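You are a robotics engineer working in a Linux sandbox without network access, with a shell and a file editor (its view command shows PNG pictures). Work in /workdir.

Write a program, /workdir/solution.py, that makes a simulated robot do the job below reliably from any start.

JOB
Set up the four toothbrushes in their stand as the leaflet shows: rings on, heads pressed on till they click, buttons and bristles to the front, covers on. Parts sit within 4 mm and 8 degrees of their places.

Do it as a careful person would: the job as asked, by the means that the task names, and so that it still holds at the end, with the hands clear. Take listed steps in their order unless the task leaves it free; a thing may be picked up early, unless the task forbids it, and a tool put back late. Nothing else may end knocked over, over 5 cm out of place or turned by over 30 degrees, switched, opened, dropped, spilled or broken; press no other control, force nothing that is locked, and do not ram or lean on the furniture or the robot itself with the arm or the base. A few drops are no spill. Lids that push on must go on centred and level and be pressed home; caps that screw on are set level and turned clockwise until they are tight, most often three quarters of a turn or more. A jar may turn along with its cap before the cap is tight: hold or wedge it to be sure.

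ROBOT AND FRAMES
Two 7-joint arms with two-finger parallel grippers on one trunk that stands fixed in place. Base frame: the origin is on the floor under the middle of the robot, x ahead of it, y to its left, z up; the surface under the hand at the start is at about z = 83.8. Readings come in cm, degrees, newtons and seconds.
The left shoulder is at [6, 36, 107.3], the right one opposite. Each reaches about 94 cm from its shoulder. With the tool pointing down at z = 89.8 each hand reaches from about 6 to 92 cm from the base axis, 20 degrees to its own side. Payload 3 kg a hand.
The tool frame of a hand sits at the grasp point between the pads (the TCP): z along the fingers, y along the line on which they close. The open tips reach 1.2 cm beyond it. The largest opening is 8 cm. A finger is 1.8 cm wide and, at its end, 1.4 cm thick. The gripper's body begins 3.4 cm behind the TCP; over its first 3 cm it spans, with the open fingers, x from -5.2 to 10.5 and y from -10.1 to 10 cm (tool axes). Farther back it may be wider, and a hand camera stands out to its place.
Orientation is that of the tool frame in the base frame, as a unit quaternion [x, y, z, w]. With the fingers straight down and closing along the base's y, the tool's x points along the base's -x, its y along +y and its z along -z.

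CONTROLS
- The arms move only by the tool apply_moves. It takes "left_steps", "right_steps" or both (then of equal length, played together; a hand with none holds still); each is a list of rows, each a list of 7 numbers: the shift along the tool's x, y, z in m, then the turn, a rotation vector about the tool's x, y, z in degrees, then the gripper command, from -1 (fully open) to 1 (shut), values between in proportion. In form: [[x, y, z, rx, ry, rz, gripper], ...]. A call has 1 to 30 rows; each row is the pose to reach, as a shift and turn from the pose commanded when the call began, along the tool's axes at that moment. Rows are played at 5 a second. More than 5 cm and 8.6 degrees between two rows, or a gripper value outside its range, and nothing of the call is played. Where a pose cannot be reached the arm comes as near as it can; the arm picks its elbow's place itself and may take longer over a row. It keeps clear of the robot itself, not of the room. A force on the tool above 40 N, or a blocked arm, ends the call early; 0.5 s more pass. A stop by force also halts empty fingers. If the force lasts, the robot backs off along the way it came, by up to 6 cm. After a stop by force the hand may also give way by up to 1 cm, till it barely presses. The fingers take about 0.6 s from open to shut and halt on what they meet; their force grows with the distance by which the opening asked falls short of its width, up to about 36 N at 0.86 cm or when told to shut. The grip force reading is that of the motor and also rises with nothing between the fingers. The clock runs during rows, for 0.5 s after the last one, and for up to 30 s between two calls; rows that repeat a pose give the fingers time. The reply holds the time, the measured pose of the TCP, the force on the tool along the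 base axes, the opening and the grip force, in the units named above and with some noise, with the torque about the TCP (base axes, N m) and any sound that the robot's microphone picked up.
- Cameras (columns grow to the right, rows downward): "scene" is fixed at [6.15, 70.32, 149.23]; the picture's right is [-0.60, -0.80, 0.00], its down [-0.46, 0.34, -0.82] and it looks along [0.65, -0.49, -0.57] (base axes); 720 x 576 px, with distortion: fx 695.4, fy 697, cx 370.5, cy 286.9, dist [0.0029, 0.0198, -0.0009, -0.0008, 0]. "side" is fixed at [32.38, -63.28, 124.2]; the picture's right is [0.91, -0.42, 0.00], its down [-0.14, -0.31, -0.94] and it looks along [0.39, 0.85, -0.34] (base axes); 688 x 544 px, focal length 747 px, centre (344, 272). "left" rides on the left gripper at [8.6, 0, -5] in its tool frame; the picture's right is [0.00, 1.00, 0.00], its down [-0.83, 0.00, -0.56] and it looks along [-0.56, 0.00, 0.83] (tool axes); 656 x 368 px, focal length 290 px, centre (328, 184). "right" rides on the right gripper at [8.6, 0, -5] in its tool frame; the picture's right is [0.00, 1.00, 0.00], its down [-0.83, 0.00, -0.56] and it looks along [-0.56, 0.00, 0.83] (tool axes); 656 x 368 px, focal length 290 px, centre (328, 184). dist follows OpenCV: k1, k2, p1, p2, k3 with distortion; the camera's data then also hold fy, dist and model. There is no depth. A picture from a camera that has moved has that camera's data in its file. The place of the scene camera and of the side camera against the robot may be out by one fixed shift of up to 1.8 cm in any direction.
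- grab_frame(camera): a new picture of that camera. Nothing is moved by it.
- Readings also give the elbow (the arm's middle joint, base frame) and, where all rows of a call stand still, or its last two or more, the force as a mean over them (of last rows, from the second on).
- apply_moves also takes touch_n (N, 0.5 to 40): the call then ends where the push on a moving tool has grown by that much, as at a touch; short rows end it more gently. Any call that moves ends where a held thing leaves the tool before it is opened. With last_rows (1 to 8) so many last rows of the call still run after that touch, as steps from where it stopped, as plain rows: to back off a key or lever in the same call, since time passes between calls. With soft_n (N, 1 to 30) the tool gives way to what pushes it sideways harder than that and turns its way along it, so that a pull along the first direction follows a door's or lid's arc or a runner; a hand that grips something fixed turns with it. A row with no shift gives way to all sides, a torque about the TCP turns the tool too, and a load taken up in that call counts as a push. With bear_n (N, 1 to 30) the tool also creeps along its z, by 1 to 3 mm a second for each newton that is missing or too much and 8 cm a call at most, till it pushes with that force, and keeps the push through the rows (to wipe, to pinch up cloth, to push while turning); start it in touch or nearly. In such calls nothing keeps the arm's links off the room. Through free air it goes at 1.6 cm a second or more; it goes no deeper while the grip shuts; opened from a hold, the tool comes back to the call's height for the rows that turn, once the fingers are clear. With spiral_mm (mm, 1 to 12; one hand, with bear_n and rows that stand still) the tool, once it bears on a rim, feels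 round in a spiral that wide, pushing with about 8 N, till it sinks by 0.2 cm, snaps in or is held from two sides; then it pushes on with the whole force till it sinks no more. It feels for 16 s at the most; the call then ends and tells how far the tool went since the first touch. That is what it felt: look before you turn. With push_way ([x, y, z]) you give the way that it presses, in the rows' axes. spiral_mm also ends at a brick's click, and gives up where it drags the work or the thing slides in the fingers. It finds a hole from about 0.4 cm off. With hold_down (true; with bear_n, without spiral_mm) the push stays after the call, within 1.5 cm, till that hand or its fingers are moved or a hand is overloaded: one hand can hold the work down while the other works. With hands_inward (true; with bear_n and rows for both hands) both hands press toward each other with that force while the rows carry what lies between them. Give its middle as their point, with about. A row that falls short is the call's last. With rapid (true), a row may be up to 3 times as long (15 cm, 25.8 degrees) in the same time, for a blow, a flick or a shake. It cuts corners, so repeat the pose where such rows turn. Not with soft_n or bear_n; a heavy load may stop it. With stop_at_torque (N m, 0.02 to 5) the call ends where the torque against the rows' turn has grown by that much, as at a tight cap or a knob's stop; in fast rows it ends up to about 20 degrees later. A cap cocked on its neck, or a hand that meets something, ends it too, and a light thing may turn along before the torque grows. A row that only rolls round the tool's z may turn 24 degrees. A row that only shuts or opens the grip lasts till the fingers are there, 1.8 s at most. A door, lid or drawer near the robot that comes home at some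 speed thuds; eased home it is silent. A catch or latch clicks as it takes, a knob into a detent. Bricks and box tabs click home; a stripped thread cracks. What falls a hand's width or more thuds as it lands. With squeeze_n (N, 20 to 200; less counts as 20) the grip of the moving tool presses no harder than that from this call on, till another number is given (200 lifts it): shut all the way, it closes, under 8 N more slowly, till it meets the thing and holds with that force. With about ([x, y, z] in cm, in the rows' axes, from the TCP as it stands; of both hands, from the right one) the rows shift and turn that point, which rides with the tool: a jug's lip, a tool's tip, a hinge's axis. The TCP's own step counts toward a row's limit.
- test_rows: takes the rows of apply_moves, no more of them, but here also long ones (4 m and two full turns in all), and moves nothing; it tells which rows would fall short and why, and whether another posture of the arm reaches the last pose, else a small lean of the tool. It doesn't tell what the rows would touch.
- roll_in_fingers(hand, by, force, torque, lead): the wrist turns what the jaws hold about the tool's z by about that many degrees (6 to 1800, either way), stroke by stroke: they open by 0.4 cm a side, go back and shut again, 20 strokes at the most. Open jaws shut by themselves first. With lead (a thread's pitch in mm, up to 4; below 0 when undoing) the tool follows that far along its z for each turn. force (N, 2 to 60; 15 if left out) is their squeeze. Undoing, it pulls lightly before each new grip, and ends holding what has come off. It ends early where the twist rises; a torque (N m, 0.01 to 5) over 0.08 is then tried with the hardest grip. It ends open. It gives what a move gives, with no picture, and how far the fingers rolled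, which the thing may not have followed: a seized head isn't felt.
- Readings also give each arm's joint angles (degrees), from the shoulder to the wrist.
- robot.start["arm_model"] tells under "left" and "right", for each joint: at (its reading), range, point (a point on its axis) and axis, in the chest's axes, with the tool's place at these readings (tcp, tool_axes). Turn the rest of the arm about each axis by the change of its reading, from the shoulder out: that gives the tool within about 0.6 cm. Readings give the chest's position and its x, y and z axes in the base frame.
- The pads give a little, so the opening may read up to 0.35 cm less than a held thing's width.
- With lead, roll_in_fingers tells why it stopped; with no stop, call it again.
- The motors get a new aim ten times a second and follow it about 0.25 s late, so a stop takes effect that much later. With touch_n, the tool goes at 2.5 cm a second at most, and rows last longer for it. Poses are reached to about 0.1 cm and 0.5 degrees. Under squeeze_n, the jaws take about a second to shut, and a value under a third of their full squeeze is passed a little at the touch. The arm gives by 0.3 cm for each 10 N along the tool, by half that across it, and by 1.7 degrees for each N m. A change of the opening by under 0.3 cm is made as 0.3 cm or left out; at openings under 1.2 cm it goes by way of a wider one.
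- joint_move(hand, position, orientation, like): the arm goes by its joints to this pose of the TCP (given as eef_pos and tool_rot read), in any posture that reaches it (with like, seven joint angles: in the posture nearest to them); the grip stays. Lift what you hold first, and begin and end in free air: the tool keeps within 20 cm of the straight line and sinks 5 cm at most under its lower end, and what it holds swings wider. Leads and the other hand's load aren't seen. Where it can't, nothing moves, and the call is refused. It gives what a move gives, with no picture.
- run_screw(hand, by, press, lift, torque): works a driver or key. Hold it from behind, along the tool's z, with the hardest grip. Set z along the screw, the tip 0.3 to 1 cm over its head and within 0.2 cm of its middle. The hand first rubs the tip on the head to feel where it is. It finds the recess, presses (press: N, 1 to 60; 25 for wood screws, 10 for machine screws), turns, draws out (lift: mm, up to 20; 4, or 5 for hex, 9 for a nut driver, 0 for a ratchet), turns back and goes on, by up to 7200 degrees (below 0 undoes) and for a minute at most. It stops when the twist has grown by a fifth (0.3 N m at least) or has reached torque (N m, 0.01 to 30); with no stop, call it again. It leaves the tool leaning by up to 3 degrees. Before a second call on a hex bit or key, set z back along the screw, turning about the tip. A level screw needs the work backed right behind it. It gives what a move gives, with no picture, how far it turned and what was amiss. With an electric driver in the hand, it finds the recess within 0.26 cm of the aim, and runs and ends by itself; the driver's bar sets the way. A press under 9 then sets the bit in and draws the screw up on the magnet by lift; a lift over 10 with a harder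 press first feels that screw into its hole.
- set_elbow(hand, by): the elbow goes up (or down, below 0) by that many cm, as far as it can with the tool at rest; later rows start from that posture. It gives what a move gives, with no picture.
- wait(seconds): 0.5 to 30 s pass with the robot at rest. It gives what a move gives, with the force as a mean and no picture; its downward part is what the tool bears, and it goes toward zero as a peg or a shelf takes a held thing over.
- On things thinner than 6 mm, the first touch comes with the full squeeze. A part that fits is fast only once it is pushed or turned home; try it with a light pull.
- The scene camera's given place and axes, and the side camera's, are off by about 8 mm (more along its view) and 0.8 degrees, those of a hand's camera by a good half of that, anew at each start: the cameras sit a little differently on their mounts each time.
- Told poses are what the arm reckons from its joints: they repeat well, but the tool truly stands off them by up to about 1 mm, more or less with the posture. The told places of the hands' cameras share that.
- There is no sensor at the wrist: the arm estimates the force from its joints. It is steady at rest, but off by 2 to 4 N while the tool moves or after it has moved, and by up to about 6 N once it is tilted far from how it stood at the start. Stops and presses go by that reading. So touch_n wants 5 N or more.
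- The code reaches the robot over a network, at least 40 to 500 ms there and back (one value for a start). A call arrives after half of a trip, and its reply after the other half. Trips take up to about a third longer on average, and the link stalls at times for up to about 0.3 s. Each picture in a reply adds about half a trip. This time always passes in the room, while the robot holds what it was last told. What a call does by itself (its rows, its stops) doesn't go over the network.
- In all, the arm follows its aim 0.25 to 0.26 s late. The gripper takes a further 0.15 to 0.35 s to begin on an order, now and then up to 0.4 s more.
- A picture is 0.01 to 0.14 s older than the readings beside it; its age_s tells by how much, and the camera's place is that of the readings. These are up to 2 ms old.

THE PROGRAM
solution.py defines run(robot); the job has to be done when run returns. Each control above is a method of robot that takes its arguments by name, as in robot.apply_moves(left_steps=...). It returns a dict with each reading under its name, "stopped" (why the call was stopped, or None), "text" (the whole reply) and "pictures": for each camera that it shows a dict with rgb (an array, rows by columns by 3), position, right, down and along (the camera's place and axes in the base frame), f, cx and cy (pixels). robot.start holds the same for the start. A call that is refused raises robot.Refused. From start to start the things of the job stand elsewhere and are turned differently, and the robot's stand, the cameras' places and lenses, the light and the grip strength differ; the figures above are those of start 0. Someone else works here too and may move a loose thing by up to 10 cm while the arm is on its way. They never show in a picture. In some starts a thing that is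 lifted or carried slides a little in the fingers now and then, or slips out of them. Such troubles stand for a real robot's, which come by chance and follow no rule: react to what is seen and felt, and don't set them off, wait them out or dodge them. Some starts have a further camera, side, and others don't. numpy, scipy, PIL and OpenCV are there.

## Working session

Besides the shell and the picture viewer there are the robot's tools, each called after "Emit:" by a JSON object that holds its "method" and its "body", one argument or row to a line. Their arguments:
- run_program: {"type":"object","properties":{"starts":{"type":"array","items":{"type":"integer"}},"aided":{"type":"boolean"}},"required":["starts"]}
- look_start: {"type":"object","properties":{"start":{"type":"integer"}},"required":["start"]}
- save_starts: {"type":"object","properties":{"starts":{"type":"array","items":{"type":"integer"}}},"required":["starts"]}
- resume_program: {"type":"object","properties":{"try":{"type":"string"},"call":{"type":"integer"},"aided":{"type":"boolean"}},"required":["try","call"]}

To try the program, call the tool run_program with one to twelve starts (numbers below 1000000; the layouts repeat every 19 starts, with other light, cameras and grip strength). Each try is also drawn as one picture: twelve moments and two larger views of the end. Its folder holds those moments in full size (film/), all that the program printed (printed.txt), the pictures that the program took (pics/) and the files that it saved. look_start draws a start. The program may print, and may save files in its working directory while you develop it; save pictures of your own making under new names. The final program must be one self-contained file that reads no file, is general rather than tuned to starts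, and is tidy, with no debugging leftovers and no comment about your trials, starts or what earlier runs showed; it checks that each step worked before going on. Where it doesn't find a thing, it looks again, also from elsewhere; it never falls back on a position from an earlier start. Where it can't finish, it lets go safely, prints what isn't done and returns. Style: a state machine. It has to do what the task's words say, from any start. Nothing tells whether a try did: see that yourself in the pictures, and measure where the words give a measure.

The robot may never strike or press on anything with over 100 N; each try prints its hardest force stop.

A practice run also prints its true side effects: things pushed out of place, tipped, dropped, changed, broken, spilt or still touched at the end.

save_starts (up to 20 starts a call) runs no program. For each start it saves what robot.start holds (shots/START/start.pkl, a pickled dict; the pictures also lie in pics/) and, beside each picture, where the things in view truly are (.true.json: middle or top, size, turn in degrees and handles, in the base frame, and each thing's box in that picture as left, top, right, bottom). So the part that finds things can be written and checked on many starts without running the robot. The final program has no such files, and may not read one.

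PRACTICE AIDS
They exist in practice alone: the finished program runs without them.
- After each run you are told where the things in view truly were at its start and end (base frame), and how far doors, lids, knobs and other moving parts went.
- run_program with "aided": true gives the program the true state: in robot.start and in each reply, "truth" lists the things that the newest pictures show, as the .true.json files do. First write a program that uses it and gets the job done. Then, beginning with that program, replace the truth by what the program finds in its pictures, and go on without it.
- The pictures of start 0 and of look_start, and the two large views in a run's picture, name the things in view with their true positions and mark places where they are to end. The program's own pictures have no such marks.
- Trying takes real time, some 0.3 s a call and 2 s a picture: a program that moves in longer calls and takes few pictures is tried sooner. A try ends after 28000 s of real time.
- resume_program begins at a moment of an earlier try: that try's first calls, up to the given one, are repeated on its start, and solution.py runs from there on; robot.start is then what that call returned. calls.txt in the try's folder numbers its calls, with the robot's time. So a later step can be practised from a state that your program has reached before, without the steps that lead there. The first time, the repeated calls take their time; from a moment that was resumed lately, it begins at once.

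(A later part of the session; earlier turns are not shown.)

```bash
cd /workdir; cat src/40_room.py
```

```text
# --------------------------------------------------------------------------- the room

KINDS = ("handle", "ring", "head", "cover")
SLOTS = range(len(HOLE_PLACES))
ROW_DISTANCE = 9.0
# kind in a tray's back row: radius and height of what it stands on, and of the peg in front of it
POSTS = {"handle": ((1.8, 2.0), (0.75, 1.2)), "head": ((0.25, 2.2), (0.95, 0.5))}


class Thing:
    """The stand or a part. `slot` is the number of the hole at which a part has been fitted.

    A cover is `in_doubt` while it isn't known which of its faces is the open one.
    """

    def __init__(self, kind, colour, frame, slot=None):
        self.kind = kind
        self.colour = colour
        self.shape = shape_of(kind, colour)
        self.frame = frame
        self.slot = slot
        self.in_doubt = False

    def __str__(self):
        return f"{self.colour} {self.kind}" if self.kind in ("handle", "ring") else self.kind

    @property
    def body(self):
        return self.shape, self.frame

    @property
    def place(self):
        return apply(self.frame, self.shape.core)


class Room:
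    """What is known of the counter and the things on it. A part in a hand isn't among `parts`."""

    def __init__(self):
        self.ground = Ground()
        self.stand = None
        self.parts = []
        self.posts = []
        self.colours = {"handle": HANDLE_COLOURS, "ring": RING_COLOURS,
                        "head": ("bristle",) * 4, "cover": ("blue",) * 4}

    def things(self):
        return [self.stand, *self.parts] if self.stand else list(self.parts)

    def bodies(self, *without):
        return [thing.body for thing in self.things() if thing not in without]

    def neighbours(self, thing):
        """The bodies that may hide a part of a thing."""
        return [other.body for other in self.things()
                if other is not thing and norm((other.place - thing.place)[:2]) < 16]

    def fitted(self, kind, slot):
        return next((part for part in self.parts if part.kind == kind and part.slot == slot), None)

    def loose(self, kind):
        return [part for part in self.parts if part.kind == kind and part.slot is None]

    def base(self, kind, slot):
        """The thing on which a part sits when it is fitted."""
        return self.stand if kind == "handle" else self.fitted("head" if kind == "cover" else "handle", slot)

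    def seat(self, kind, slot):
        base = self.base(kind, slot).frame
        if kind == "handle":
            return base @ pose((0, HOLE_PLACES[slot], HOLE_FLOOR))
        if kind == "ring":
            return base @ pose((0, 0, SHOULDER))
        to_front = wrap(yaw_of(self.stand.frame) - yaw_of(base))
        return base @ upright((0, 0, COLLAR) if kind == "head" else COVER_SEAT, to_front / 2)

    def open_steps(self):
        """(kind, slot) of all that is still to be fitted, in the leaflet's order."""
        return [(kind, slot) for kind in KINDS for slot in SLOTS if not self.fitted(kind, slot)]

    def shift_thing(self, thing, seen):
        """Takes a thing, with what is fitted to it, over the place where it was seen."""
        frame = levelled(seen, thing.shape.corners[:, 2].max())
        frame[2, 3] = thing.frame[2, 3]
        change, thing.frame = frame @ inverse(thing.frame), frame
        for part in self.parts:
            if part.slot is not None and self.base(part.kind, part.slot) is thing:
                self.shift_thing(part, change @ part.frame)

    def askew(self, part):
        return wrap(yaw_of(part.frame) - yaw_of(self.stand.frame))

    def askew_brush(self, slot):
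        """How far a brush is turned from the front, taking its button and its bristles together."""
        return np.mean([self.askew(part) for kind in ("handle", "head") if (part := self.fitted(kind, slot))])

    def take_off(self, parts):
        """Forgets fitted parts, and what was fitted to them."""
        self.parts = [part for part in self.parts if part not in parts]
        orphans = [part for part in self.parts if part.slot is not None and not self.base(part.kind, part.slot)]
        if orphans:
            self.take_off(orphans)

    def note_posts(self):
        """The trays' sockets and pegs hardly show; they lie in rows with the parts."""
        for kind, (under, ahead) in POSTS.items():
            feet = [part.frame[:3, 3] for part in self.loose(kind)
                    if self.ground.level(part.place) > self.ground.height and not fallen(part.frame)]
            known = sum(norm(foot - frame[:3, 3]) < 0.8 for foot in feet for _, frame in self.posts)
            if len(feet) >= 3 and known < 2:
                row = np.median([bearing(b - a) % 180 for a, b in itertools.combinations(feet, 2)])
                self.posts = [post for post in self.posts if post[0] not in (post_shape(*under), post_shape(*ahead))]
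                self.posts += [(post_shape(*under), pose(foot)) for foot in feet]
                self.posts += [(post_shape(*ahead), pose(foot + ROW_DISTANCE * heading(row + 90))) for foot in feet]


class Obstacles:
    """All that a hand has to keep clear of, less the things `without` and the posts under them."""

    def __init__(self, room, *without):
        self.ground = room.ground
        posts = [(shape, frame) for shape, frame in room.posts
                 if all(norm((frame - thing.frame)[:3, 3]) > 0.8 for thing in without)]
        clouds = [apply(frame, shape.cloud) for shape, frame in room.bodies(*without) + posts]
        self.points = np.vstack(clouds + [np.zeros((0, 3))])
        self.top = self.points[:, 2].max(initial=room.ground.height)

    def from_arm(self, arm, tool, gap):
        """Least distance from an arm with its tool at a pose."""
        posture, hand, ground = Posture(arm.shoulder, tool), gripper_shape(round(gap, 1)), self.ground
        near, corners = self.points[norm(self.points - apply(tool, (0, 0, -5))) < 15], apply(tool, hand.corners)
        return min(hand.distance(apply(inverse(tool), near)), posture.distance(self.points[::12]) - 1,
                   ground.from_walls(corners).min() - 1, ground.under(corners, 0.4) + 0.35,
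                   ground.under(apply(tool, HAND_CORNERS), 2.5) - 0.4)

    def from_load(self, shape, frame):
        near = self.points[norm(self.points - apply(frame, shape.middle)) < 10]
        corners = apply(frame, shape.corners)
        return min(shape.distance(apply(inverse(frame), near)), self.ground.from_walls(corners).min(),
                   self.ground.under(corners, 1.0) + 0.2)

    def in_passing(self, arm, tool):
        """The room that an arm would have with its tool at this pose. Its load may pass closer to things."""
        least = self.from_arm(arm, tool, arm.span)
        return min(least, 2 * self.from_load(arm.load.shape, tool @ arm.in_hand)) if arm.load else least


# --------------------------------------------------------------------------- routes

CLEARANCE = 1.3


def stations(first, second):
    """Poses from one to the other, near enough together to check the way by them."""
    distance, angle = apart(first, second)
    return [between(first, second, share) for share in np.linspace(0, 1, int(distance / 1.2 + angle / 6) + 2)]


def cheapest_way(costs, first, last):
    """The numbers of the cells along the cheapest way over a map of costs."""
    number = np.arange(costs.size).reshape(costs.shape)
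    links = ((number[:-1], number[1:], 1.0), (number[:, :-1], number[:, 1:], 1.0),
             (number[:-1, :-1], number[1:, 1:], 1.41), (number[:-1, 1:], number[1:, :-1], 1.41))
    heres, theres, lengths = np.hstack([[a.ravel(), b.ravel(), np.full(a.size, length)] for a, b, length in links])
    heres, theres = heres.astype(int), theres.astype(int)
    graph = coo_matrix((lengths * (costs.flat[heres] + costs.flat[theres]), (heres, theres)), (costs.size,) * 2)
    onward = csgraph.dijkstra(graph, directed=False, indices=last, return_predecessors=True)[1]
    way = [first]
    while way[-1] != last:
        way.append(onward[way[-1]])
    return way


class Route:
    """Finds poses by which a hand gets to `goal`."""

    def __init__(self, room, arm, goal):
        self.room = room
        self.arm = arm
        self.start, self.goal = arm.tool, goal
        self.obstacles = Obstacles(room)
        self.excess = max(0.0, *(Posture(arm.shoulder, end).excess + 0.3 for end in (self.start, goal)))
        first, last = (min(CLEARANCE, self.obstacles.in_passing(arm, end)) for end in (self.start, goal))
        self.ends = [(self.start[:3, 3], min(0.7 * first, first) - 0.1), (goal[:3, 3], max(0.7 * last, -0.4) - 0.1)]
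        self.whole_turns = min((0, -1, 1), key=self.roll_needed)

    def on_way(self, share, whole_turns):
        """A pose between start and goal. With a whole turn added the wrist goes the long way round."""
        return spun(between(self.start, self.goal, share), 360 * whole_turns * share)

    def roll_needed(self, whole_turns):
        postures = [Posture(self.arm.shoulder, self.on_way(share, whole_turns)) for share in np.linspace(0, 1, 25)]
        return round(max(ROLL_PLAY, *(abs(posture.roll - MIDDLE_ROLL) for posture in postures)))

    def find(self):
        """The poses, or None if there is no way."""
        if Posture(self.arm.shoulder, self.goal).excess > 0.3:
            return None
        if apart(self.start, self.goal)[0] < 3 and self.passable([self.goal], 0.6):
            return [self.goal]
        low = [self.low_way()] if self.arm.load else []
        for ways, share in ((low, 0.55), (self.high_ways(), 0.85), (low, 0.3), (self.high_ways(), 0.3)):
            for path in ways:
                if self.passable(path, share):
                    return path
        return None

    def shortfall(self, tool, share=1.0):
        """How much is lacking at a pose of a share of the clearance. Less is asked near ends that have less."""
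        asked = min(CLEARANCE, *(slack + 0.2 * norm(tool[:3, 3] - end) for end, slack in self.ends))
        return min(asked, share * asked) - self.obstacles.in_passing(self.arm, tool)

    def passable(self, path, share):
        poses = [tool for first, second in zip([self.start, *path], path) for tool in stations(first, second)[1:]]
        return all(Posture(self.arm.shoulder, tool).excess < self.excess and self.shortfall(tool, share) < 0
                   for tool in np.random.default_rng(0).permutation(poses))

    def high_ways(self):
        """Up, across and down. An empty hand crosses over everything."""
        arm, backs = self.arm, (0, 4.5, -4.5, 9, 14)
        lowest = max(self.start[2, 3], self.goal[2, 3], 0 if arm.load else self.obstacles.top + 3.5)
        shares = np.linspace(0, 1, 4 if self.whole_turns else 2)
        tools = {share: self.on_way(share, self.whole_turns) for share in shares}
        ways = itertools.product((0, 0.8, 2, 5, 9, 13, 17), backs, backs)
        for rise, *backs in sorted(ways, key=lambda way: way[0] + 0.4 * norm(way[1:])):
            yield [*(shifted(tool, (-np.interp(share, (0, 1), backs), 0, lowest + rise - tool[2, 3]))
                     for share, tool in tools.items()), self.goal]

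    def lane(self):
        """Points, seen from above, along a way over free ground and away from the counter's edge."""
        grid, ground, points = level_grid(1.0), self.room.ground, self.obstacles.points
        cells, size = grid.reshape(-1, 2), self.arm.load.shape.corners.max(0)
        ends = np.array([self.start[:2, 3], self.goal[:2, 3]])
        reach = norm(cells - self.arm.shoulder[:2]) - norm(ends - self.arm.shoulder[:2]).max()
        costs = (1 + 3 * ramp(cells[:, 0] - ground.edge, size[2] + 5, 0)
                 + 20 * ramp(ground.from_walls(cells), 8, 4) + 20 * ramp(reach, 0, 3)
                 + 5 * ramp(KDTree(points[:, :2]).query(cells)[0], size[1] + 2.2, size[1] + 0.6)
                 + 8 * ramp(KDTree(points[points[:, 2] > ground.height + 5, :2]).query(cells)[0], 4.5, 2.0))
        way = cells[cheapest_way(costs.reshape(grid.shape[:2]), *norm(cells - ends[:, None]).argmin(1))]
        way = np.vstack([ends[0], way[1:-1], ends[1]])
        for _ in range(3):
            way[1:-1] = (way[:-2] + 2 * way[1:-1] + way[2:]) / 4
        return way

    def low_way(self):
        """Along the lane and as low as there is room, so that a load that slips has not far to fall."""
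        lane = self.lane()
        run = np.cumsum([0, *norm(np.diff(lane, axis=0))])
        length = max(run[-1], abs(apart(self.start, self.goal)[1] - 360 * abs(self.whole_turns)) / 5, 2.0)
        shares, poses = np.linspace(0, 1, math.ceil(length) + 1), []
        for share in shares:
            tool = self.on_way(share, self.whole_turns)
            if 0 < share < 1:
                tool[:2, 3] = [np.interp(share * run[-1], run, column) for column in lane.T]
                tool[2, 3] -= self.room.ground.under(apply(tool @ self.arm.in_hand, self.arm.load.shape.corners), 1.0)
                while (lacking := self.shortfall(tool)) > 0.02 and tool[2, 3] < self.obstacles.top + 18:
                    tool[2, 3] += max(lacking / 2, 0.1)
            poses.append(tool)
        lows = np.array([tool[2, 3] for tool in poses])
        heights = (lows - 2.0 * np.maximum(np.abs(shares[:, None] - shares) * length - 1.05, 0)).max(1)
        return [*(raised(tool, height - tool[2, 3]) for tool, height in zip(poses, heights)), self.goal]


# --------------------------------------------------------------------------- choosing a grasp

@dataclasses.dataclass(frozen=True)
class Grip:
    """How a kind of part is held and fitted."""

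    heights: tuple  # of the tool over the part's foot, at a pitch of 0, 15, and 30 or more
    width: float  # the opening on the part
    opening: float  # the opening before it is taken
    release: float  # the opening after it is let go
    lift: float  # how far it has to rise to come free of its tray
    entry: float  # how far above its seat it comes free
    beyond: float  # how far past its seat the hand aims when it lowers it
    slack: float  # how far short of its seat it may stop without being pressed
    hover: float  # how far above the grasp the hand looks at it
    sides: tuple = (180,)  # bearings of the hand in its frame; 180 has the camera before its front
    spins: tuple = (0,)  # turns that leave it the same
    aside: float = 0.0  # how far before its seat it is looked at
    waists: tuple = ()  # where on its axis it may be taken when it has fallen over; the first is the best
    girth: float = 0.0  # how thick it is there at the most
    swings: tuple = (90,)  # how far it may be tipped to come to stand

    def grasp(self, side, pitch):
        """The tool's pose in the part's frame."""
        return tool_pose((0, 0, np.interp(abs(pitch), (0, 15, 30), self.heights)), side, pitch)


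GRIPS = {
    "handle": Grip((11.75, 11.94, 12.04), width=2.45, opening=4.4, release=3.4, lift=2.9, hover=6.0,
                   entry=STAND_HEIGHT - HOLE_FLOOR, beyond=0.6, slack=0.4, sides=range(0, 360, 15), aside=1.2,
< truncated lines 296-308 >
...3, -32, -45)
TIPPING_PITCHES = (26, 22, 18, 12, 5, -30, -36, -42, -47)
SHIFTING_PITCHES = (0, 12, 25, -12, -25, -38)
SLANTS = (0, 12, -12, 24, -24)
RELAY_COST = 8.0


def footing(kind, frame):
    """The upright frame in which the grasp of a part is given. A fallen part's has x towards its foot."""
    if not fallen(frame):
        return frame
    towards = frame[:3, 0] if frame[2, 2] < -0.75 else -frame[:3, 2]
    return upright(apply(frame, (0, 0, GRIPS[kind].waists[0])), bearing(towards))


@dataclasses.dataclass
class Move:
    """Taking a part with one arm to the pose `target`: its seat at `slot`, or the counter if `relay`."""

    arm: Arm
    part: Thing
    grasp: np.ndarray
    target: np.ndarray
    way: tuple
    cost: float
    opening: float
    slot: int = 0
    relay: bool = False
    twists: int = 0
    oblique: float = 0.0  # how far the fingers turn a fallen part as they close

    @property
    def grip(self):
        return GRIPS[self.part.kind]

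    @property
    def step(self):
        return self.part.kind, self.slot

    def at_part(self, above):
        return raised(footing(self.part.kind, self.part.frame) @ self.grasp, above)

    def in_hand(self, frame):
        """The part's pose in the hand, once the fingers have closed on it at the pose `frame`."""
        return inverse(spun(footing(self.part.kind, frame) @ self.grasp, -self.oblique)) @ frame

    def at_target(self, above):
        """The tool's pose with the held part this far above its target."""
        return raised(self.target, above) @ inverse(self.arm.in_hand)

    def over_target(self):
        return self.at_target(0.8 + self.grip.entry * (not self.relay))

    def before_target(self):
        """Where the held part doesn't hide its seat, and shows against something else."""
        tool = self.over_target()
        return shifted(tool, heading(bearing(tool[:3, 1]) + 90) * self.grip.aside * (not self.relay))


def strain(arm, tool, hover):
    """What it costs an arm to have its tool at a pose and above it; infinite if it can't."""
    low, high = Posture(arm.shoulder, tool), Posture(arm.shoulder, raised(tool, hover))
    if max(low.excess, high.excess, low.stretch + 0.6 - LONGEST_STRETCH, high.stretch + 0.2 - LONGEST_STRETCH,
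           25 - low.bend, max(low.swivel, high.swivel) - 120) > 0:
        return np.inf
    return (3 * ramp(high.stretch, 64, LONGEST_STRETCH) ** 2 + 5 * ramp(high.lean, 3, -3)
            + abs(low.roll) / 200 + 2 * ramp(abs(low.roll - MIDDLE_ROLL), ROLL_PLAY - 20, ROLL_PLAY))


class Planner:
    """Finds the easiest way to get a part from one pose to another. It shuns ways that have failed."""

    def __init__(self, room, arms, failed):
        self.room = room
        self.arms = arms
        self.failed = failed
        self.known = {}

    def options(self, grip, frame, arm, side, pitch):
        """(cost, spin, tool pose) of the ways in which an arm reaches a part at this pose with this grasp."""
        key = (grip, frame.tobytes(), arm.side, side, pitch)
            tools = [(spin, frame @ grip.grasp(side + spin, pitch)) for spin in grip.spins]
            self.known[key] = self.ranked(arm, grip, tools)

    @staticmethod
    def ranked(arm, grip, tools):
        options = [(strain(arm, tool, grip.hover), spin, tool) for spin, tool in tools]
        return sorted((option for option in options if option[0] < np.inf), key=lambda option: option[0])

    @staticmethod
    def first_clear(options, obstacles, arm, grip, gap):
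        """Cost and spin of the cheapest option with room for the hand; little room adds to the cost."""
        best = (np.inf, None)
        for cost, spin, tool in options:
            if cost < best[0]:
                room = min(obstacles.from_arm(arm, raised(tool, rise), gap) for rise in (0, 1.2, 2.5, grip.hover))
                if room > 0.12:
                    best = min(best, (cost + 1.5 * ramp(room, 0.8, 0.0), spin))
        return best

    def direct(self, part, start, end, cramped=False):
        """The easiest move from the pose `start` to the pose `end` with one grasp, or None.

        In a `cramped` place the fingers open less and the hand may lean further.
        """
        grip, obstacles, ways = GRIPS[part.kind], Obstacles(self.room, part), []
        opening = grip.release if cramped else grip.opening
        for arm, side, pitch in itertools.product(self.arms, grip.sides, PITCHES + STEEP_PITCHES * cramped):
            taking = self.options(grip, start, arm, side, pitch)
            putting = self.options(grip, end, arm, side, pitch) if taking else []
            if putting:
                way = (str(part), arm.side, side, pitch)
                cost = abs(pitch) / 20 + (pitch < 0) / 2 + 2 * (pitch > 30) + 3 * ramp(abs(wrap(side - 180)), 0, 60)
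                cost += 3 * self.failed.count(way)
                ways.append((cost + taking[0][0] + putting[0][0], cost, arm, way, taking, putting))
        best = None
        for least, cost, arm, way, taking, putting in sorted(ways, key=lambda each: each[0]):
            if best and least >= best.cost:
                break
            key = (part, start.tobytes(), way, opening)
                self.known[key] = self.first_clear(taking, obstacles, arm, grip, opening)
            take_cost, take_spin = self.known[key]
            if take_cost == np.inf:
                continue
            put_cost, put_spin = self.first_clear(putting, obstacles, arm, grip, grip.release)
            cost += take_cost + put_cost
            if cost < (best.cost if best else np.inf):
                grasp = grip.grasp(way[2] + take_spin, way[3])
                best = Move(arm, part, grasp, spun(end, put_spin - take_spin), way, cost, opening)
        return best

    def free_spots(self, part, near, count=16):
        """(cost, point) of places with room round them: near a point, but not near the counter's edge."""
        ground, obstacles, spots = self.room.ground, Obstacles(self.room, part), []
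        cells = level_grid(1.0).reshape(-1, 2)
        points = np.column_stack([cells, ground.level(cells)])
        flat = ground.level(cells[:, None] + circle(2.2, count=8)[:, :2]) == points[:, 2:]
        usable = flat.all(1) & ((ground.bare[cell_of(cells)] > 2) | (points[:, 2] > ground.height))
        room, height = KDTree(obstacles.points[:, :2]).query(cells)[0], part.shape.corners[:, 2].max()
        usable &= (room > 3.2) & (ground.from_walls(points) > 5)
        risks = 4 * ramp(cells[:, 0] - ground.edge, height + 3, 2) + 1.5 * ramp(room, 8, 3.2)
        for index in sorted(np.flatnonzero(usable), key=lambda index: risks[index] + norm(points[index] - near) / 5):
            if len(spots) < count and all(norm(points[index] - spot) > 3.5 for _, spot in spots):
                spots.append((risks[index], points[index]))
        return spots

    def middle(self, point):
        """The place on the counter half way from a point to where both arms reach well."""
        ahead = np.mean([arm.shoulder for arm in self.arms], axis=0) + [60, 0, 0]
        return np.append((point + ahead)[:2] / 2, self.room.ground.height)

    def by_relay(self, part, seat, cramped=False):
        """A move that stands the part where a second one can take it to its seat, or None."""
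        best, yaws = None, (180,) if part.kind == "ring" else range(90, 271, 30)
        for risk, point in self.free_spots(part, self.middle(seat[:3, 3])):
            for yaw in yaws:
                spot = upright(point, yaw)
                first = self.direct(part, part.frame, spot, cramped)
                second = first and self.direct(part, spot, seat)
                if second and (best is None or first.cost + second.cost + risk < best.cost):
                    best = dataclasses.replace(first, cost=first.cost + second.cost + risk, relay=True)
            if best and best.cost < 9:
                break
        return best

    def fallen_grasps(self, part, frame, waist, sides, pitches):
        """Moves, so far without a target, that take a part which lies at this pose; the cheapest first."""
        grip, obstacles, base = GRIPS[part.kind], Obstacles(self.room, part), footing(part.kind, frame)
        point, moves = apply(frame, (0, 0, waist)), []
        short = min(self.room.ground.level(point, 2.5), point[2] - 0.5) + FINGER_TIP + 0.42 - point[2]
        for arm, side, pitch in itertools.product(self.arms, sides, pitches):
            oblique = wrap(side, 90 if part.kind == "cover" else 180)
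            slant = math.radians(abs(oblique))
            opening = (grip.girth + 1.1) / math.cos(slant) + 1.8 * math.tan(slant)
            depth = max(0.95 * (part.kind == "cover"), short / math.cos(math.radians(pitch)))
            grasp = tool_pose(apply(inverse(base), point), side + 180 * (pitch < 0), pitch) @ pose((0, 0, -depth))
            points = apply(inverse(base @ grasp) @ frame, part.shape.cloud)
            fits = opening < 8 and min(piece.distance(points).min() for piece in HAND_BODY) > 0.2
            options = self.ranked(arm, grip, [(0, base @ grasp)] if fits else [])
            cost, way = self.first_clear(options, obstacles, arm, grip, opening)[0], (str(part), arm.side, side, pitch)
            if cost < np.inf:
                cost += abs(oblique) / 10 + 3 * self.failed.count(way)
                moves.append(Move(arm, part, grasp, None, way, cost, opening, relay=True, oblique=oblique))
        return sorted(moves, key=lambda move: move.cost)

    def stand_up(self, part, frame, slants=(0,)):
        """A move that tips a part up from this pose onto a free spot, or None. One that is upside down takes two."""
        grip, obstacles, best = GRIPS[part.kind], Obstacles(self.room, part), None
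        sides = [spin + slant for spin in (grip.spins if frame[2, 2] < -0.75 else (0,)) for slant in slants]
        moves = self.fallen_grasps(part, frame, grip.waists[0], sides, TIPPING_PITCHES)
        spots = self.free_spots(part, frame[:3, 3]) if moves else []
        for move, swing in itertools.product(moves, grip.swings):
            in_hand, pitch = move.in_hand(frame), move.way[3]
            tipped = tool_pose((0, 0, 0), 0, pitch - np.sign(pitch) * swing) @ in_hand
            tipped = levelled(tipped) if swing == 90 else tipped
            tipped[:3, 3] -= [*apply(tipped, part.shape.middle)[:2], apply(tipped, part.shape.corners)[:, 2].min()]
            for risk, point in spots:
                least = move.cost + risk + norm(point - frame[:3, 3]) / 10 + (90 - swing) / 10
                if best is None or least < best.cost:
                    tools = [(yaw, upright(point, yaw) @ tipped @ inverse(in_hand)) for yaw in range(0, 360, 20)]
                    more, yaw = self.first_clear(self.ranked(move.arm, grip, tools), obstacles, move.arm, grip,
                                                 grip.opening)
                    if least + more < (best.cost if best else np.inf):
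                        best = dataclasses.replace(move, target=upright(point, yaw) @ tipped, cost=least + more)
        return best

    def shift(self, part):
        """A move that takes a fallen part, as it lies, to where it can be tipped up even if it rolls. Or None."""
        grip, obstacles, ground = GRIPS[part.kind], Obstacles(self.room, part), self.room.ground
        grasps = (self.fallen_grasps(part, part.frame, waist, range(0, 360, 15), SHIFTING_PITCHES)
                  for waist in grip.waists)
        moves = next(filter(None, grasps), [])
        lying, best = inverse(footing(part.kind, part.frame)) @ part.frame, (0, None)
        for (_, point), yaw in itertools.product(self.free_spots(part, self.middle(part.place)), range(0, 360, 30)):
            target = upright(point, yaw) @ lying
            corners = apply(target, part.shape.corners)
            target[2, 3] -= ground.under(corners, 0)
            if (np.ptp(ground.level(corners, 1.0)) > 0 or corners[:, 0].min() < ground.edge + 3
                    or obstacles.from_load(part.shape, raised(target, 2)) < 1):
                continue
            for move in moves[:12]:
                options = self.ranked(move.arm, grip, [(0, target @ inverse(move.in_hand(part.frame)))])
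                if self.first_clear(options, obstacles, move.arm, grip, grip.opening)[0] < np.inf:
                    rolled = (shifted(target, by * grip.girth * heading(yaw + 90)) for by in (0, -0.5, 0.5))
                    chances = len(list(itertools.takewhile(lambda frame: self.stand_up(part, frame), rolled)))
                    best = max(best, (chances, dataclasses.replace(move, target=target)), key=lambda each: each[0])
                    break
            if best[0] == 3:
                break
        return best[1]

    def next_move(self, kind, slots):
        """Shares the loose parts out among the slots and gives the hardest of the moves, or None."""
        parts, moves = self.room.loose(kind), {}
        costs = np.full((len(parts), len(slots)), 1000.0)
        for (row, part), (column, slot) in itertools.product(enumerate(parts), enumerate(slots)):
            if part.colour == self.room.colours[kind][slot]:
                move = None if fallen(part.frame) else self.direct(part, part.frame, self.room.seat(kind, slot))
                costs[row, column] = move.cost if move else 2 * RELAY_COST
                moves[row, column] = move
        pairs = [pair for pair in zip(*linear_sum_assignment(costs)) if pair in moves]
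        for row, column in sorted(pairs, key=lambda pair: -costs[pair]):
            part, seat = parts[row], self.room.seat(kind, slots[column])
            if fallen(part.frame):
                move = self.stand_up(part, part.frame, SLANTS) or self.shift(part)
            else:
                move = moves[row, column] or self.by_relay(part, seat) or self.by_relay(part, seat, cramped=True)
            if move:
                return dataclasses.replace(move, slot=slots[column])
        return None

    def onward(self, move, to_seat):
        """How a move goes on with the part as it is held now: to its seat or to the counter. Or None."""
        arm, grip, obstacles = move.arm, move.grip, Obstacles(self.room)
        spots = self.free_spots(move.part, (arm.tool @ arm.in_hand)[:3, 3])
        ends = itertools.chain([(self.room.seat(*move.step), grip.spins, False)] * to_seat,
                               ((pose(point), range(0, 360, 15), True) for _, point in spots))
        for end, spins, relay in ends:
            options = self.ranked(arm, grip, [(spin, spun(end, spin) @ inverse(arm.in_hand)) for spin in spins])
            spin = self.first_clear(options, obstacles, arm, grip, grip.release)[1]
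            if spin is not None:
                return dataclasses.replace(move, target=spun(end, spin), relay=relay)
        return None
```

```bash
cd /workdir; grep -n -B14 -A8 -i "setback" runs/032_start21/dev.txt | cut -c1-200 | head -120; cat runs/032_start21/printed.txt; cat dev/hg.py; cat dev/hook.py
```

```text
42-    sight_fitted #28 black handle s 0.79/215 own 0.63 b 0.96 d [-0.03  0.03 -0.  ] 1 err [-0.02  0.12  0.05] 2 lean 0.2/0
43-      play t=307.3 {'touch_n': 6} n=11 at [81.25 18.47 98.16] left [-0.01  0.    0.14] F [-0.8 -1.4  4.7] gap 2.35 heard '' 
44-    sight_fitted #29 red ring s 0.90/78 own 0.90 b 0.00 d [ 0.02 -0.04 -0.03] 0 err [-0.03  0.07 -0.07] 0 lean 0.2/0
45-== call 115 t=310 cpu=70 green ring at [76.36 54.26 84.6 ] -> 2  left side 0 pitch 20 cost 2.6
46-    sight_loose #30 green ring d [ 0.08  0.02 -0.  ] -0 err [ 0.04  0.08 -0.05] -0 lean 0.1/0
47-      play t=323.7 {'touch_n': 6} n=13 at [76.47 54.27 86.13] left [ 0.02 -0.01  0.01] F [ 1.  -0.4  2. ] gap 3.85 heard '' 
48-    sight_held #31 green ring s 0.68/101 d [ 0.03 -0.    0.01] [-0.25  0.24 -0.  ] err [ 0.05  0.04 -0.08] -0 lean 0.4/0
49-    sight_fitted #31 pink handle s 0.74/241 own 0.60 b 0.86 d [-0.05 -0.09 -0.04] -1 err [0.05 0.07 0.01] -1 lean 0.2/0
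50-      play t=344.9 {'touch_n': 6} n=11 at [82.09 13.46 98.21] left [-0.01 -0.03  0.08] F [ 0.2 -1.   4.2] gap 2.35 heard '' 
51-    sight_fitted #32 green ring s 1.00/88 own 1.00 b 0.00 d [-0.03  0.06 -0.04] -0 err [ 0.01  0.05 -0.08] -0 lean 0.1/0
52-== call 130 t=348 cpu=73 yellow ring at [76.32 47.65 84.6 ] -> 0  left side 0 pitch 10 cost 2.0
53-    sight_loose #33 yellow ring d [0.03 0.01 0.  ] 0 err [-0.05  0.06 -0.04] 0 lean 0.2/0
54-      play t=360.3 {'touch_n': 6} n=13 at [76.44 47.71 86.02] left [ 0.09  0.04 -0.01] F [0.5 0.6 1.9] gap 3.75 heard '' 
55-      play t=369.0 {} n=29 at [72.05 27.54 87.5 ] left [ -4.88   4.52 -13.12] F [ 2.3 -0.9  1.7] gap 0.0 heard '' row 19 (left hand): the held thing left the tool
56:  !! carry Setback('the yellow ring slipped out of the fingers')
57-  recover
58-      play t=370.7 {} n=3 at [72.05 27.58 87.46] left [ 0.    0.04 -0.04] F [ 2.1 -0.7  1.4] gap 3.3 heard 'thud' 
59-  survey
60-    take_stock #45 missing ['yellow ring']  TRUE 
61-    take_stock #57 missing ['yellow ring']  TRUE 
62-  inspect
63-    sight_fitted #58 stand s 0.83/204 own 0.83 b 0.00 d [ 0.03  0.01 -0.02] -0 
64-    sight_fitted #58 purple handle s 0.98/106 own 0.96 b 1.00 d [ 0.02  0.01 -0.02] 2 
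65-    sight_fitted #58 pink handle s 0.95/105 own 0.93 b 1.00 d [-0.04  0.03 -0.02] 2 
66-    sight_fitted #58 black handle s 0.92/106 own 0.84 b 1.00 d [ 0.06 -0.   -0.04] -2 
67-    sight_fitted #58 teal handle s 0.95/129 own 0.97 b 1.00 d [-0.04  0.05 -0.05] -0 
68-    sight_fitted #58 orange ring s 0.94/32 own 0.94 b 0.00 d [ 0.05  0.   -0.  ] 0 
69-    sight_fitted #58 red ring s 0.87/31 own 0.87 b 0.00 d [-0.06  0.04 -0.02] -0 
70-    sight_fitted #58 green ring s 0.97/33 own 0.97 b 0.00 d [ 0.02 -0.01  0.  ] -0 
71:  !! choose Setback('no ring that is still needed was found within reach')
72-  recover
73-  survey
74-    take_stock #70 missing ['yellow ring']  TRUE 
75-    take_stock #82 missing ['yellow ring']  TRUE 
76-  inspect
77-    sight_fitted #83 stand s 0.88/203 own 0.89 b 0.00 d [0.03 0.04 0.  ] 0 
78-    sight_fitted #83 purple handle s 0.95/105 own 0.96 b 1.00 d [-0.07  0.   -0.02] 2 
79-    sight_fitted #83 pink handle s 0.94/105 own 0.89 b 1.00 d [-0.07  0.02 -0.02] 1 
80-    sight_fitted #83 black handle s 0.92/106 own 0.86 b 1.00 d [ 0.05  0.01 -0.03] -3 
81-    sight_fitted #83 teal handle s 0.98/129 own 0.98 b 1.00 d [ 0.03  0.07 -0.04] -1 
82-    sight_fitted #83 orange ring s 0.91/36 own 0.91 b 0.00 d [-0.03 -0.02 -0.01] 0 
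83-    sight_fitted #83 red ring s 0.84/31 own 0.84 b 0.00 d [-0.03  0.06 -0.02] 0 
84-    sight_fitted #83 green ring s 0.97/33 own 0.97 b 0.00 d [-0.02 -0.03 -0.  ] -0 
85:  !! choose Setback('no ring that is still needed was found within reach')
86-  recover
87-  survey
88-    UNTWIST left [ 65.97  13.85 109.84] [95.3, 24.7, -79.6, 112.8, 18.9, 44.0, 19.5]
89-      -> [ 55.98  32.91 114.77] [5.7, -3.1, -2.4, 108.8, 0.7, 86.2, 3.2]
90-    take_stock #95 missing ['yellow ring']  TRUE 
91-    take_stock #107 missing ['yellow ring']  TRUE 
92-  inspect
93-    sight_fitted #108 stand s 0.85/200 own 0.86 b 0.00 d [ 0.05  0.01 -0.02] -0 
--
162-    sight_fitted #131 stand s 0.92/212 own 0.91 b 0.00 d [-0.01  0.01 -0.  ] 1 
163-    sight_fitted #131 purple handle s 0.95/77 own 0.93 b 1.00 d [-0.14 -0.06 -0.03] 2 
164-    sight_fitted #131 pink handle s 0.97/77 own 0.96 b 1.00 d [ 0.01 -0.07  0.02] 0 
165-    sight_fitted #131 black handle s 0.92/76 own 0.89 b 1.00 d [ 0.11  0.02 -0.03] -3 
166-    sight_fitted #131 teal handle s 0.97/131 own 0.98 b 1.00 d [ 0.03  0.05 -0.03] -1 
167-    sight_fitted #131 orange ring s 0.88/28 own 0.88 b 0.00 d [-0.09  0.01 -0.02] -0 
168-    sight_fitted #131 red ring s 0.88/24 own 0.88 b 0.00 d [ 0.01  0.07 -0.02] 0 
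169-    sight_fitted #131 green ring s 0.96/24 own 0.96 b 0.00 d [ 0.09 -0.11 -0.01] 0 
170-    sight_fitted #131 cover s 0.87/55 own 0.87 b 0.00 d [ 0.14  0.05 -0.02] 1 
171-    sight_fitted #131 cover s 0.89/55 own 0.89 b 0.00 d [ 0.04 -0.02 -0.04] -1 
172-    sight_fitted #131 cover s 0.95/57 own 0.95 b 0.00 d [ 0.05 -0.12 -0.07] -2 
173-    sight_fitted #131 cover s 0.95/57 own 0.95 b 0.00 d [ 0.05 -0.12 -0.07] -2 
174-    sight_fitted #131 cover s 0.89/55 own 0.89 b 0.00 d [ 0.04 -0.02 -0.04] -1 
175-    sight_fitted #131 cover s 0.87/55 own 0.87 b 0.00 d [ 0.14  0.05 -0.02] 1 
176:end t=1249 cpu=363 pics=132 setbacks=3
Setback: the yellow ring slipped out of the fingers.
Not found so far: yellow ring
Setback: no ring that is still needed was found within reach.
Not found so far: yellow ring
Setback: no ring that is still needed was found within reach.
Not found so far: yellow ring
Not done: the ring of brush 1 from the left isn't fitted.
Not done: the head of brush 1 from the left isn't fitted.
Not done: the cover of brush 1 from the left isn't fitted.
"""head grasps in hook logs: hg.py run-globs"""
import sys,re,glob,numpy as np
rows=[]
for g in sys.argv[1:]:
  for f in sorted(glob.glob(f'/workdir/runs/{g}/dev.txt')):
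    L=open(f).read().split('== call')
    for b in L[1:]:
        h=b.split('\n')[0]
        if ' head at' not in h or 'FALLEN' in h: continue
        m=re.search(r'(left|right) side (-?\d+) pitch (-?\d+)',h); z=float(re.findall(r'[\d.]+',h.split(' at [')[1])[2])
        lo=re.findall(r'sight_loose.*err \[(.*?)\] (-?\d+)',b); he=re.search(r'sight_held.*err \[(.*?)\] (-?\d+) lean ([\d.]+)/(\d+)',b)
        gap=re.search(r'sight_held[\s\S]*?gap ([\d.]+)',b)
        if m and gap: rows.append((f.split('/')[-2],m[1],int(m[2]),int(m[3]),z>84.2,float(gap[1]),lo[-1] if lo else None,he and (he[1],int(he[2]),float(he[3]),int(he[4])),'passed its limit' in b.split('sight_held')[0]))
print(len(rows),'grasps',sum(r[7] is not None for r in rows),'with truth')
import collections
print('gaps',sorted(collections.Counter(r[5] for r in rows).items()))
print('yaw err',sorted(collections.Counter(abs(r[7][1]) for r in rows if r[7]).items()))
print('tilt',sorted(collections.Counter(r[7][3] for r in rows if r[7]).items()))
for r in rows:
    if r[8] or not .64<r[5]<.695 or r[7] and (abs(r[7][1])>3 or r[7][3]>1): print(*r)
# ---- dev hook
import pickle as _pk, time as _time, copy as _copy
np.set_printoptions(precision=2, suppress=True, linewidth=200)
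_LOG = []; _T = {"truth": [], "job": None, "state": ""}; _F = open("dev.txt", "w")
def _say(*a):
    print(*a, file=_F, flush=True)
def lean_of(frame): return math.degrees(math.acos(np.clip(frame[2, 2], -1.0, 1.0)))
def _tframe(t): return upright([t['centre'][0], t['centre'][1], t['foot_top_z'][0]], t['yaw'] - 90)
def _true(kind, frame, colour=None):
    c = [t for t in _T["truth"] if kind in t['name'] and (kind not in ("handle", "ring") or colour in t['name'])]
    c = [t for t in c if norm(_tframe(t)[:3, 3] - frame[:3, 3]) < 4 or kind in ("handle", "ring", "stand")]
    return min(c, key=lambda t: norm(_tframe(t)[:3, 3] - frame[:3, 3])) if c else None
def _err(thing, frame, shape=None):
    t = _true(thing.kind, frame, thing.colour)
    if not t: return ""
    mid = apply(frame, [0, 0, thing.shape.middle[2]])
    return f"err {mid - t['centre']} {wrap(yaw_of(frame) - t['yaw'] + 90, {'cover': 90, 'ring': 1e-3}.get(thing.kind, 360)):.0f} lean {lean_of(frame):.1f}/{t['tilt']}"
def _snapshot(job):
    r = job.room
    return dict(things=[(t.kind, t.colour, None if t.frame is None else t.frame.copy(), t.slot) for t in r.things()], counter=r.ground.height,
                loads={a.side: (a.load.kind, a.load.colour, a.in_hand.copy()) for a in job.arms if a.load})
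def _look(self):
    reply = self.robot.grab_frame(camera=self.side); _T["truth"] = reply.get("truth", [])
    pic = reply["pictures"][self.side]
    _LOG.append(dict(picture=pic, side=self.side, tool=self.tool, gap=self.gap, state=_T["state"], truth=_T["truth"], time=self.readings["time"], **_snapshot(_T["job"])))
    return View(pic, self.camera, self.tool, self.gap, self.held_body())
Arm.look = _look
_play = Arm.play
def _play2(self, poses, **o):
    try:
        return _play(self, poses, **o)
    finally:
        r = self.readings; e = apart(self.tool, poses[-1])
        for k in [k for k in r if "out of reach" in k or "clear" in k]:
            _say("      REACH", k[:5], r.pop(k), r[self.side + "_joint angles"], r[self.side + "_elbow"])
        if o or r["stopped"] or r["heard"] or e[0] > 0.5 and len(poses) != 29:
            _say(f"      play t={r['time']} {o} n={len(poses)} at {self.tool[:3,3]} left {self.tool[:3,3]-poses[-1][:3,3]} F {np.array(r[self.side + '_ft_force'])} gap {self.gap} heard '{r['heard']}' {(r['stopped'] or '').replace('stopped in ', '').replace('the force on the tool changed by as much as was asked', 'TOUCH').split(';')[0][:90]}")
Arm.play = _play2
def _wrap(name, show):
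    f = globals()[name]
    def g(*a, **k):
        r = f(*a, **k); _say(f"    {name} #{len(_LOG)-1}", show(r, *a)); return r
    globals()[name] = g
_untwist = Arm.untwist
def _untwist2(self, goal):
    _say("    UNTWIST", self.side, self.tool[:3, 3], self.readings[self.side + "_joint angles"]); _untwist(self, goal); _say("      ->", self.tool[:3, 3], self.readings[self.side + "_joint angles"])
Arm.untwist = _untwist2
_wrap("sight_loose", lambda r, room, part, view: f"{part} " + ("None" if r is None else f"d {r[:3,3]-part.frame[:3,3]} {wrap(yaw_of(r)-yaw_of(part.frame)):.0f} {_err(part, r)}"))
_wrap("sight_fitted", lambda r, room, th, *a: f"{th} s {r.support:.2f}/{r.count} own {r.support_of(th.colour):.2f} b {r.support_of('button'):.2f} d {r.frame[:3,3]-th.frame[:3,3]} {wrap(yaw_of(r.frame)-yaw_of(th.frame)):.0f} {_err(th, r.frame)}")
_wrap("sight_held", lambda r, room, arm, *a: f"{arm.load} s {r.support:.2f}/{r.count} d {r.frame[:3,3]-arm.held_body()[1][:3,3]} {turn_vector(r.frame@inverse(arm.held_body()[1]))} {_err(arm.load, r.frame)}")
_wrap("take_stock", lambda r, room, *a: f"missing {r} " + " ".join(f"{t.kind[:2]}{t.frame[:3,3].round(1)}{yaw_of(footing(t.kind, t.frame))%360:.0f}{'F' * int(fallen(t.frame))}{'?' * int(t.in_doubt)}" for t in room.things() if t.slot is None and (fallen(t.frame) or t.in_doubt or len(_LOG) < 30 or t.kind == room.open_steps()[0][0]))
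    + " TRUE " + " ".join({f"{t['name'].split()[-1]}{np.round(t['centre'], 1)}/{t['tilt']}" for l in _LOG[-12:] for t in l["truth"] if t['tilt'] > 8}))
_wrap("sight_cover", lambda r, room, th, views: f"{len(views)} views {r[:3,3]} axis {r[:3,2]} {_err(th, r)}")
_CP = {}
def _checkpoint(job):
    r = job.room
    _CP[_T["calls"]] = dict(time=job.arms[0].readings["time"], snap=_snapshot(job), ground=dict(vars(r.ground)), backdrop=r.ground.backdrop, colours=r.colours,
        posts=[(s.corners[:, :2].max().round(3), s.corners[:, 2].max().round(3), f) for s, f in r.posts], cams={a.side: (a.camera.error, a.camera.gain) for a in job.arms},
        readings={k: v for k, v in job.arms[0].readings.items() if k not in ("pictures", "truth")}, grips={a.side: a.grip for a in job.arms})
    _pk.dump(_CP, open("cp.pkl", "wb"))
def _restore(job):
    import glob
    name, call = open("/workdir/dev/resume.txt").read().split(); _T["calls"] = int(call)
    c = _pk.load(open(f"/workdir/runs/{name}/cp.pkl", "rb"))[int(call)]; r = job.room
    r.ground.backdrop, r.colours = c["backdrop"], c["colours"]; vars(r.ground).update(c["ground"])
    r.posts = [(post_shape(float(a), float(b)), f) for a, b, f in c["posts"]]
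    for k, col, f, s in c["snap"]["things"]:
        if k == "stand": r.stand = Thing(k, col, f)
        else: r.parts.append(Thing(k, col, f, s))
    for a in job.arms:
        a.camera.error, a.camera.gain = c["cams"][a.side]; a.calibrated = True; a.grip = c["grips"][a.side]
class _Robot:
    def __init__(self, robot):
        self._r = robot; self.Refused = robot.Refused; self.start = robot.start
        if robot.start.get("time", 1) > 0:
            name, call = open("/workdir/dev/resume.txt").read().split()
            self.start = _pk.load(open(f"/workdir/runs/{name}/cp.pkl", "rb"))[int(call)]["readings"]
    def __getattr__(self, name):
        def f(**k):
            _T["calls"] += 1
            return getattr(self._r, name)(**k)
        return f
_T["calls"] = 0
_survey = Job.survey
def _survey2(self):
    if self.room.stand is None and self.robot.start["time"] > 0 and not _LOG:
        _restore(self); self.surveyed = True; self.inspected = False; return self.choose
    return _survey(self)
Job.survey = _survey2
def _state(name):
    f = getattr(Job, name)
    def g(self):
        _T["job"] = self; _T["state"] = name; m = self.move
        if name == "choose" and self.surveyed: _checkpoint(self)
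        if name == "approach":
            side = bearing(m.grasp[:3, 1]) - 90
            _say(f"== call {_T['calls']} t={m.arm.readings['time']:.0f} cpu={_time.process_time():.0f} {m.part} at {m.part.frame[:3,3]} -> {m.slot} {m.target[:3,3] if m.relay else ''} {m.arm.side} side {wrap(m.way[2]-180):.0f} pitch {m.way[3]} {f'FALLEN obl {m.oblique} to lean {lean_of(m.target):.0f} ' * int(fallen(m.part.frame))}cost {m.cost:.1f}")
        elif name not in ("choose", "grasp", "carry", "align", "let_go", "verify", "insert", "press") and not name.startswith("fit_"): _say("  " + name)
        try:
            return f(self)
        except Exception as e:
            _say("  !!", name, repr(e)); raise
    setattr(Job, name, g)
for _n in [n for n in vars(Job) if n in ("survey", "choose", "approach", "grasp", "carry", "align", "put_down", "let_go", "verify", "inspect", "recover", "regain", "twist", "leave_load", "insert", "press", "examine") or n.startswith("fit_")]: _state(_n)
_run = run
def run(robot):
    try:
        _run(_Robot(robot))
    finally:
        j = _T["job"]
        _pk.dump(dict(log=_LOG, cams={a.side: (a.camera.error, a.camera.gain) for a in j.arms}, bare=j.room.ground.points, ground=dict(vars(j.room.ground)), backdrop=j.room.ground.backdrop), open("log.pkl", "wb"))
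        _say(f"end t={j.arms[0].readings['time']:.0f} cpu={_time.process_time():.0f} pics={len(_LOG)} setbacks={j.setbacks}")

MOST_SETBACKS = 8
```

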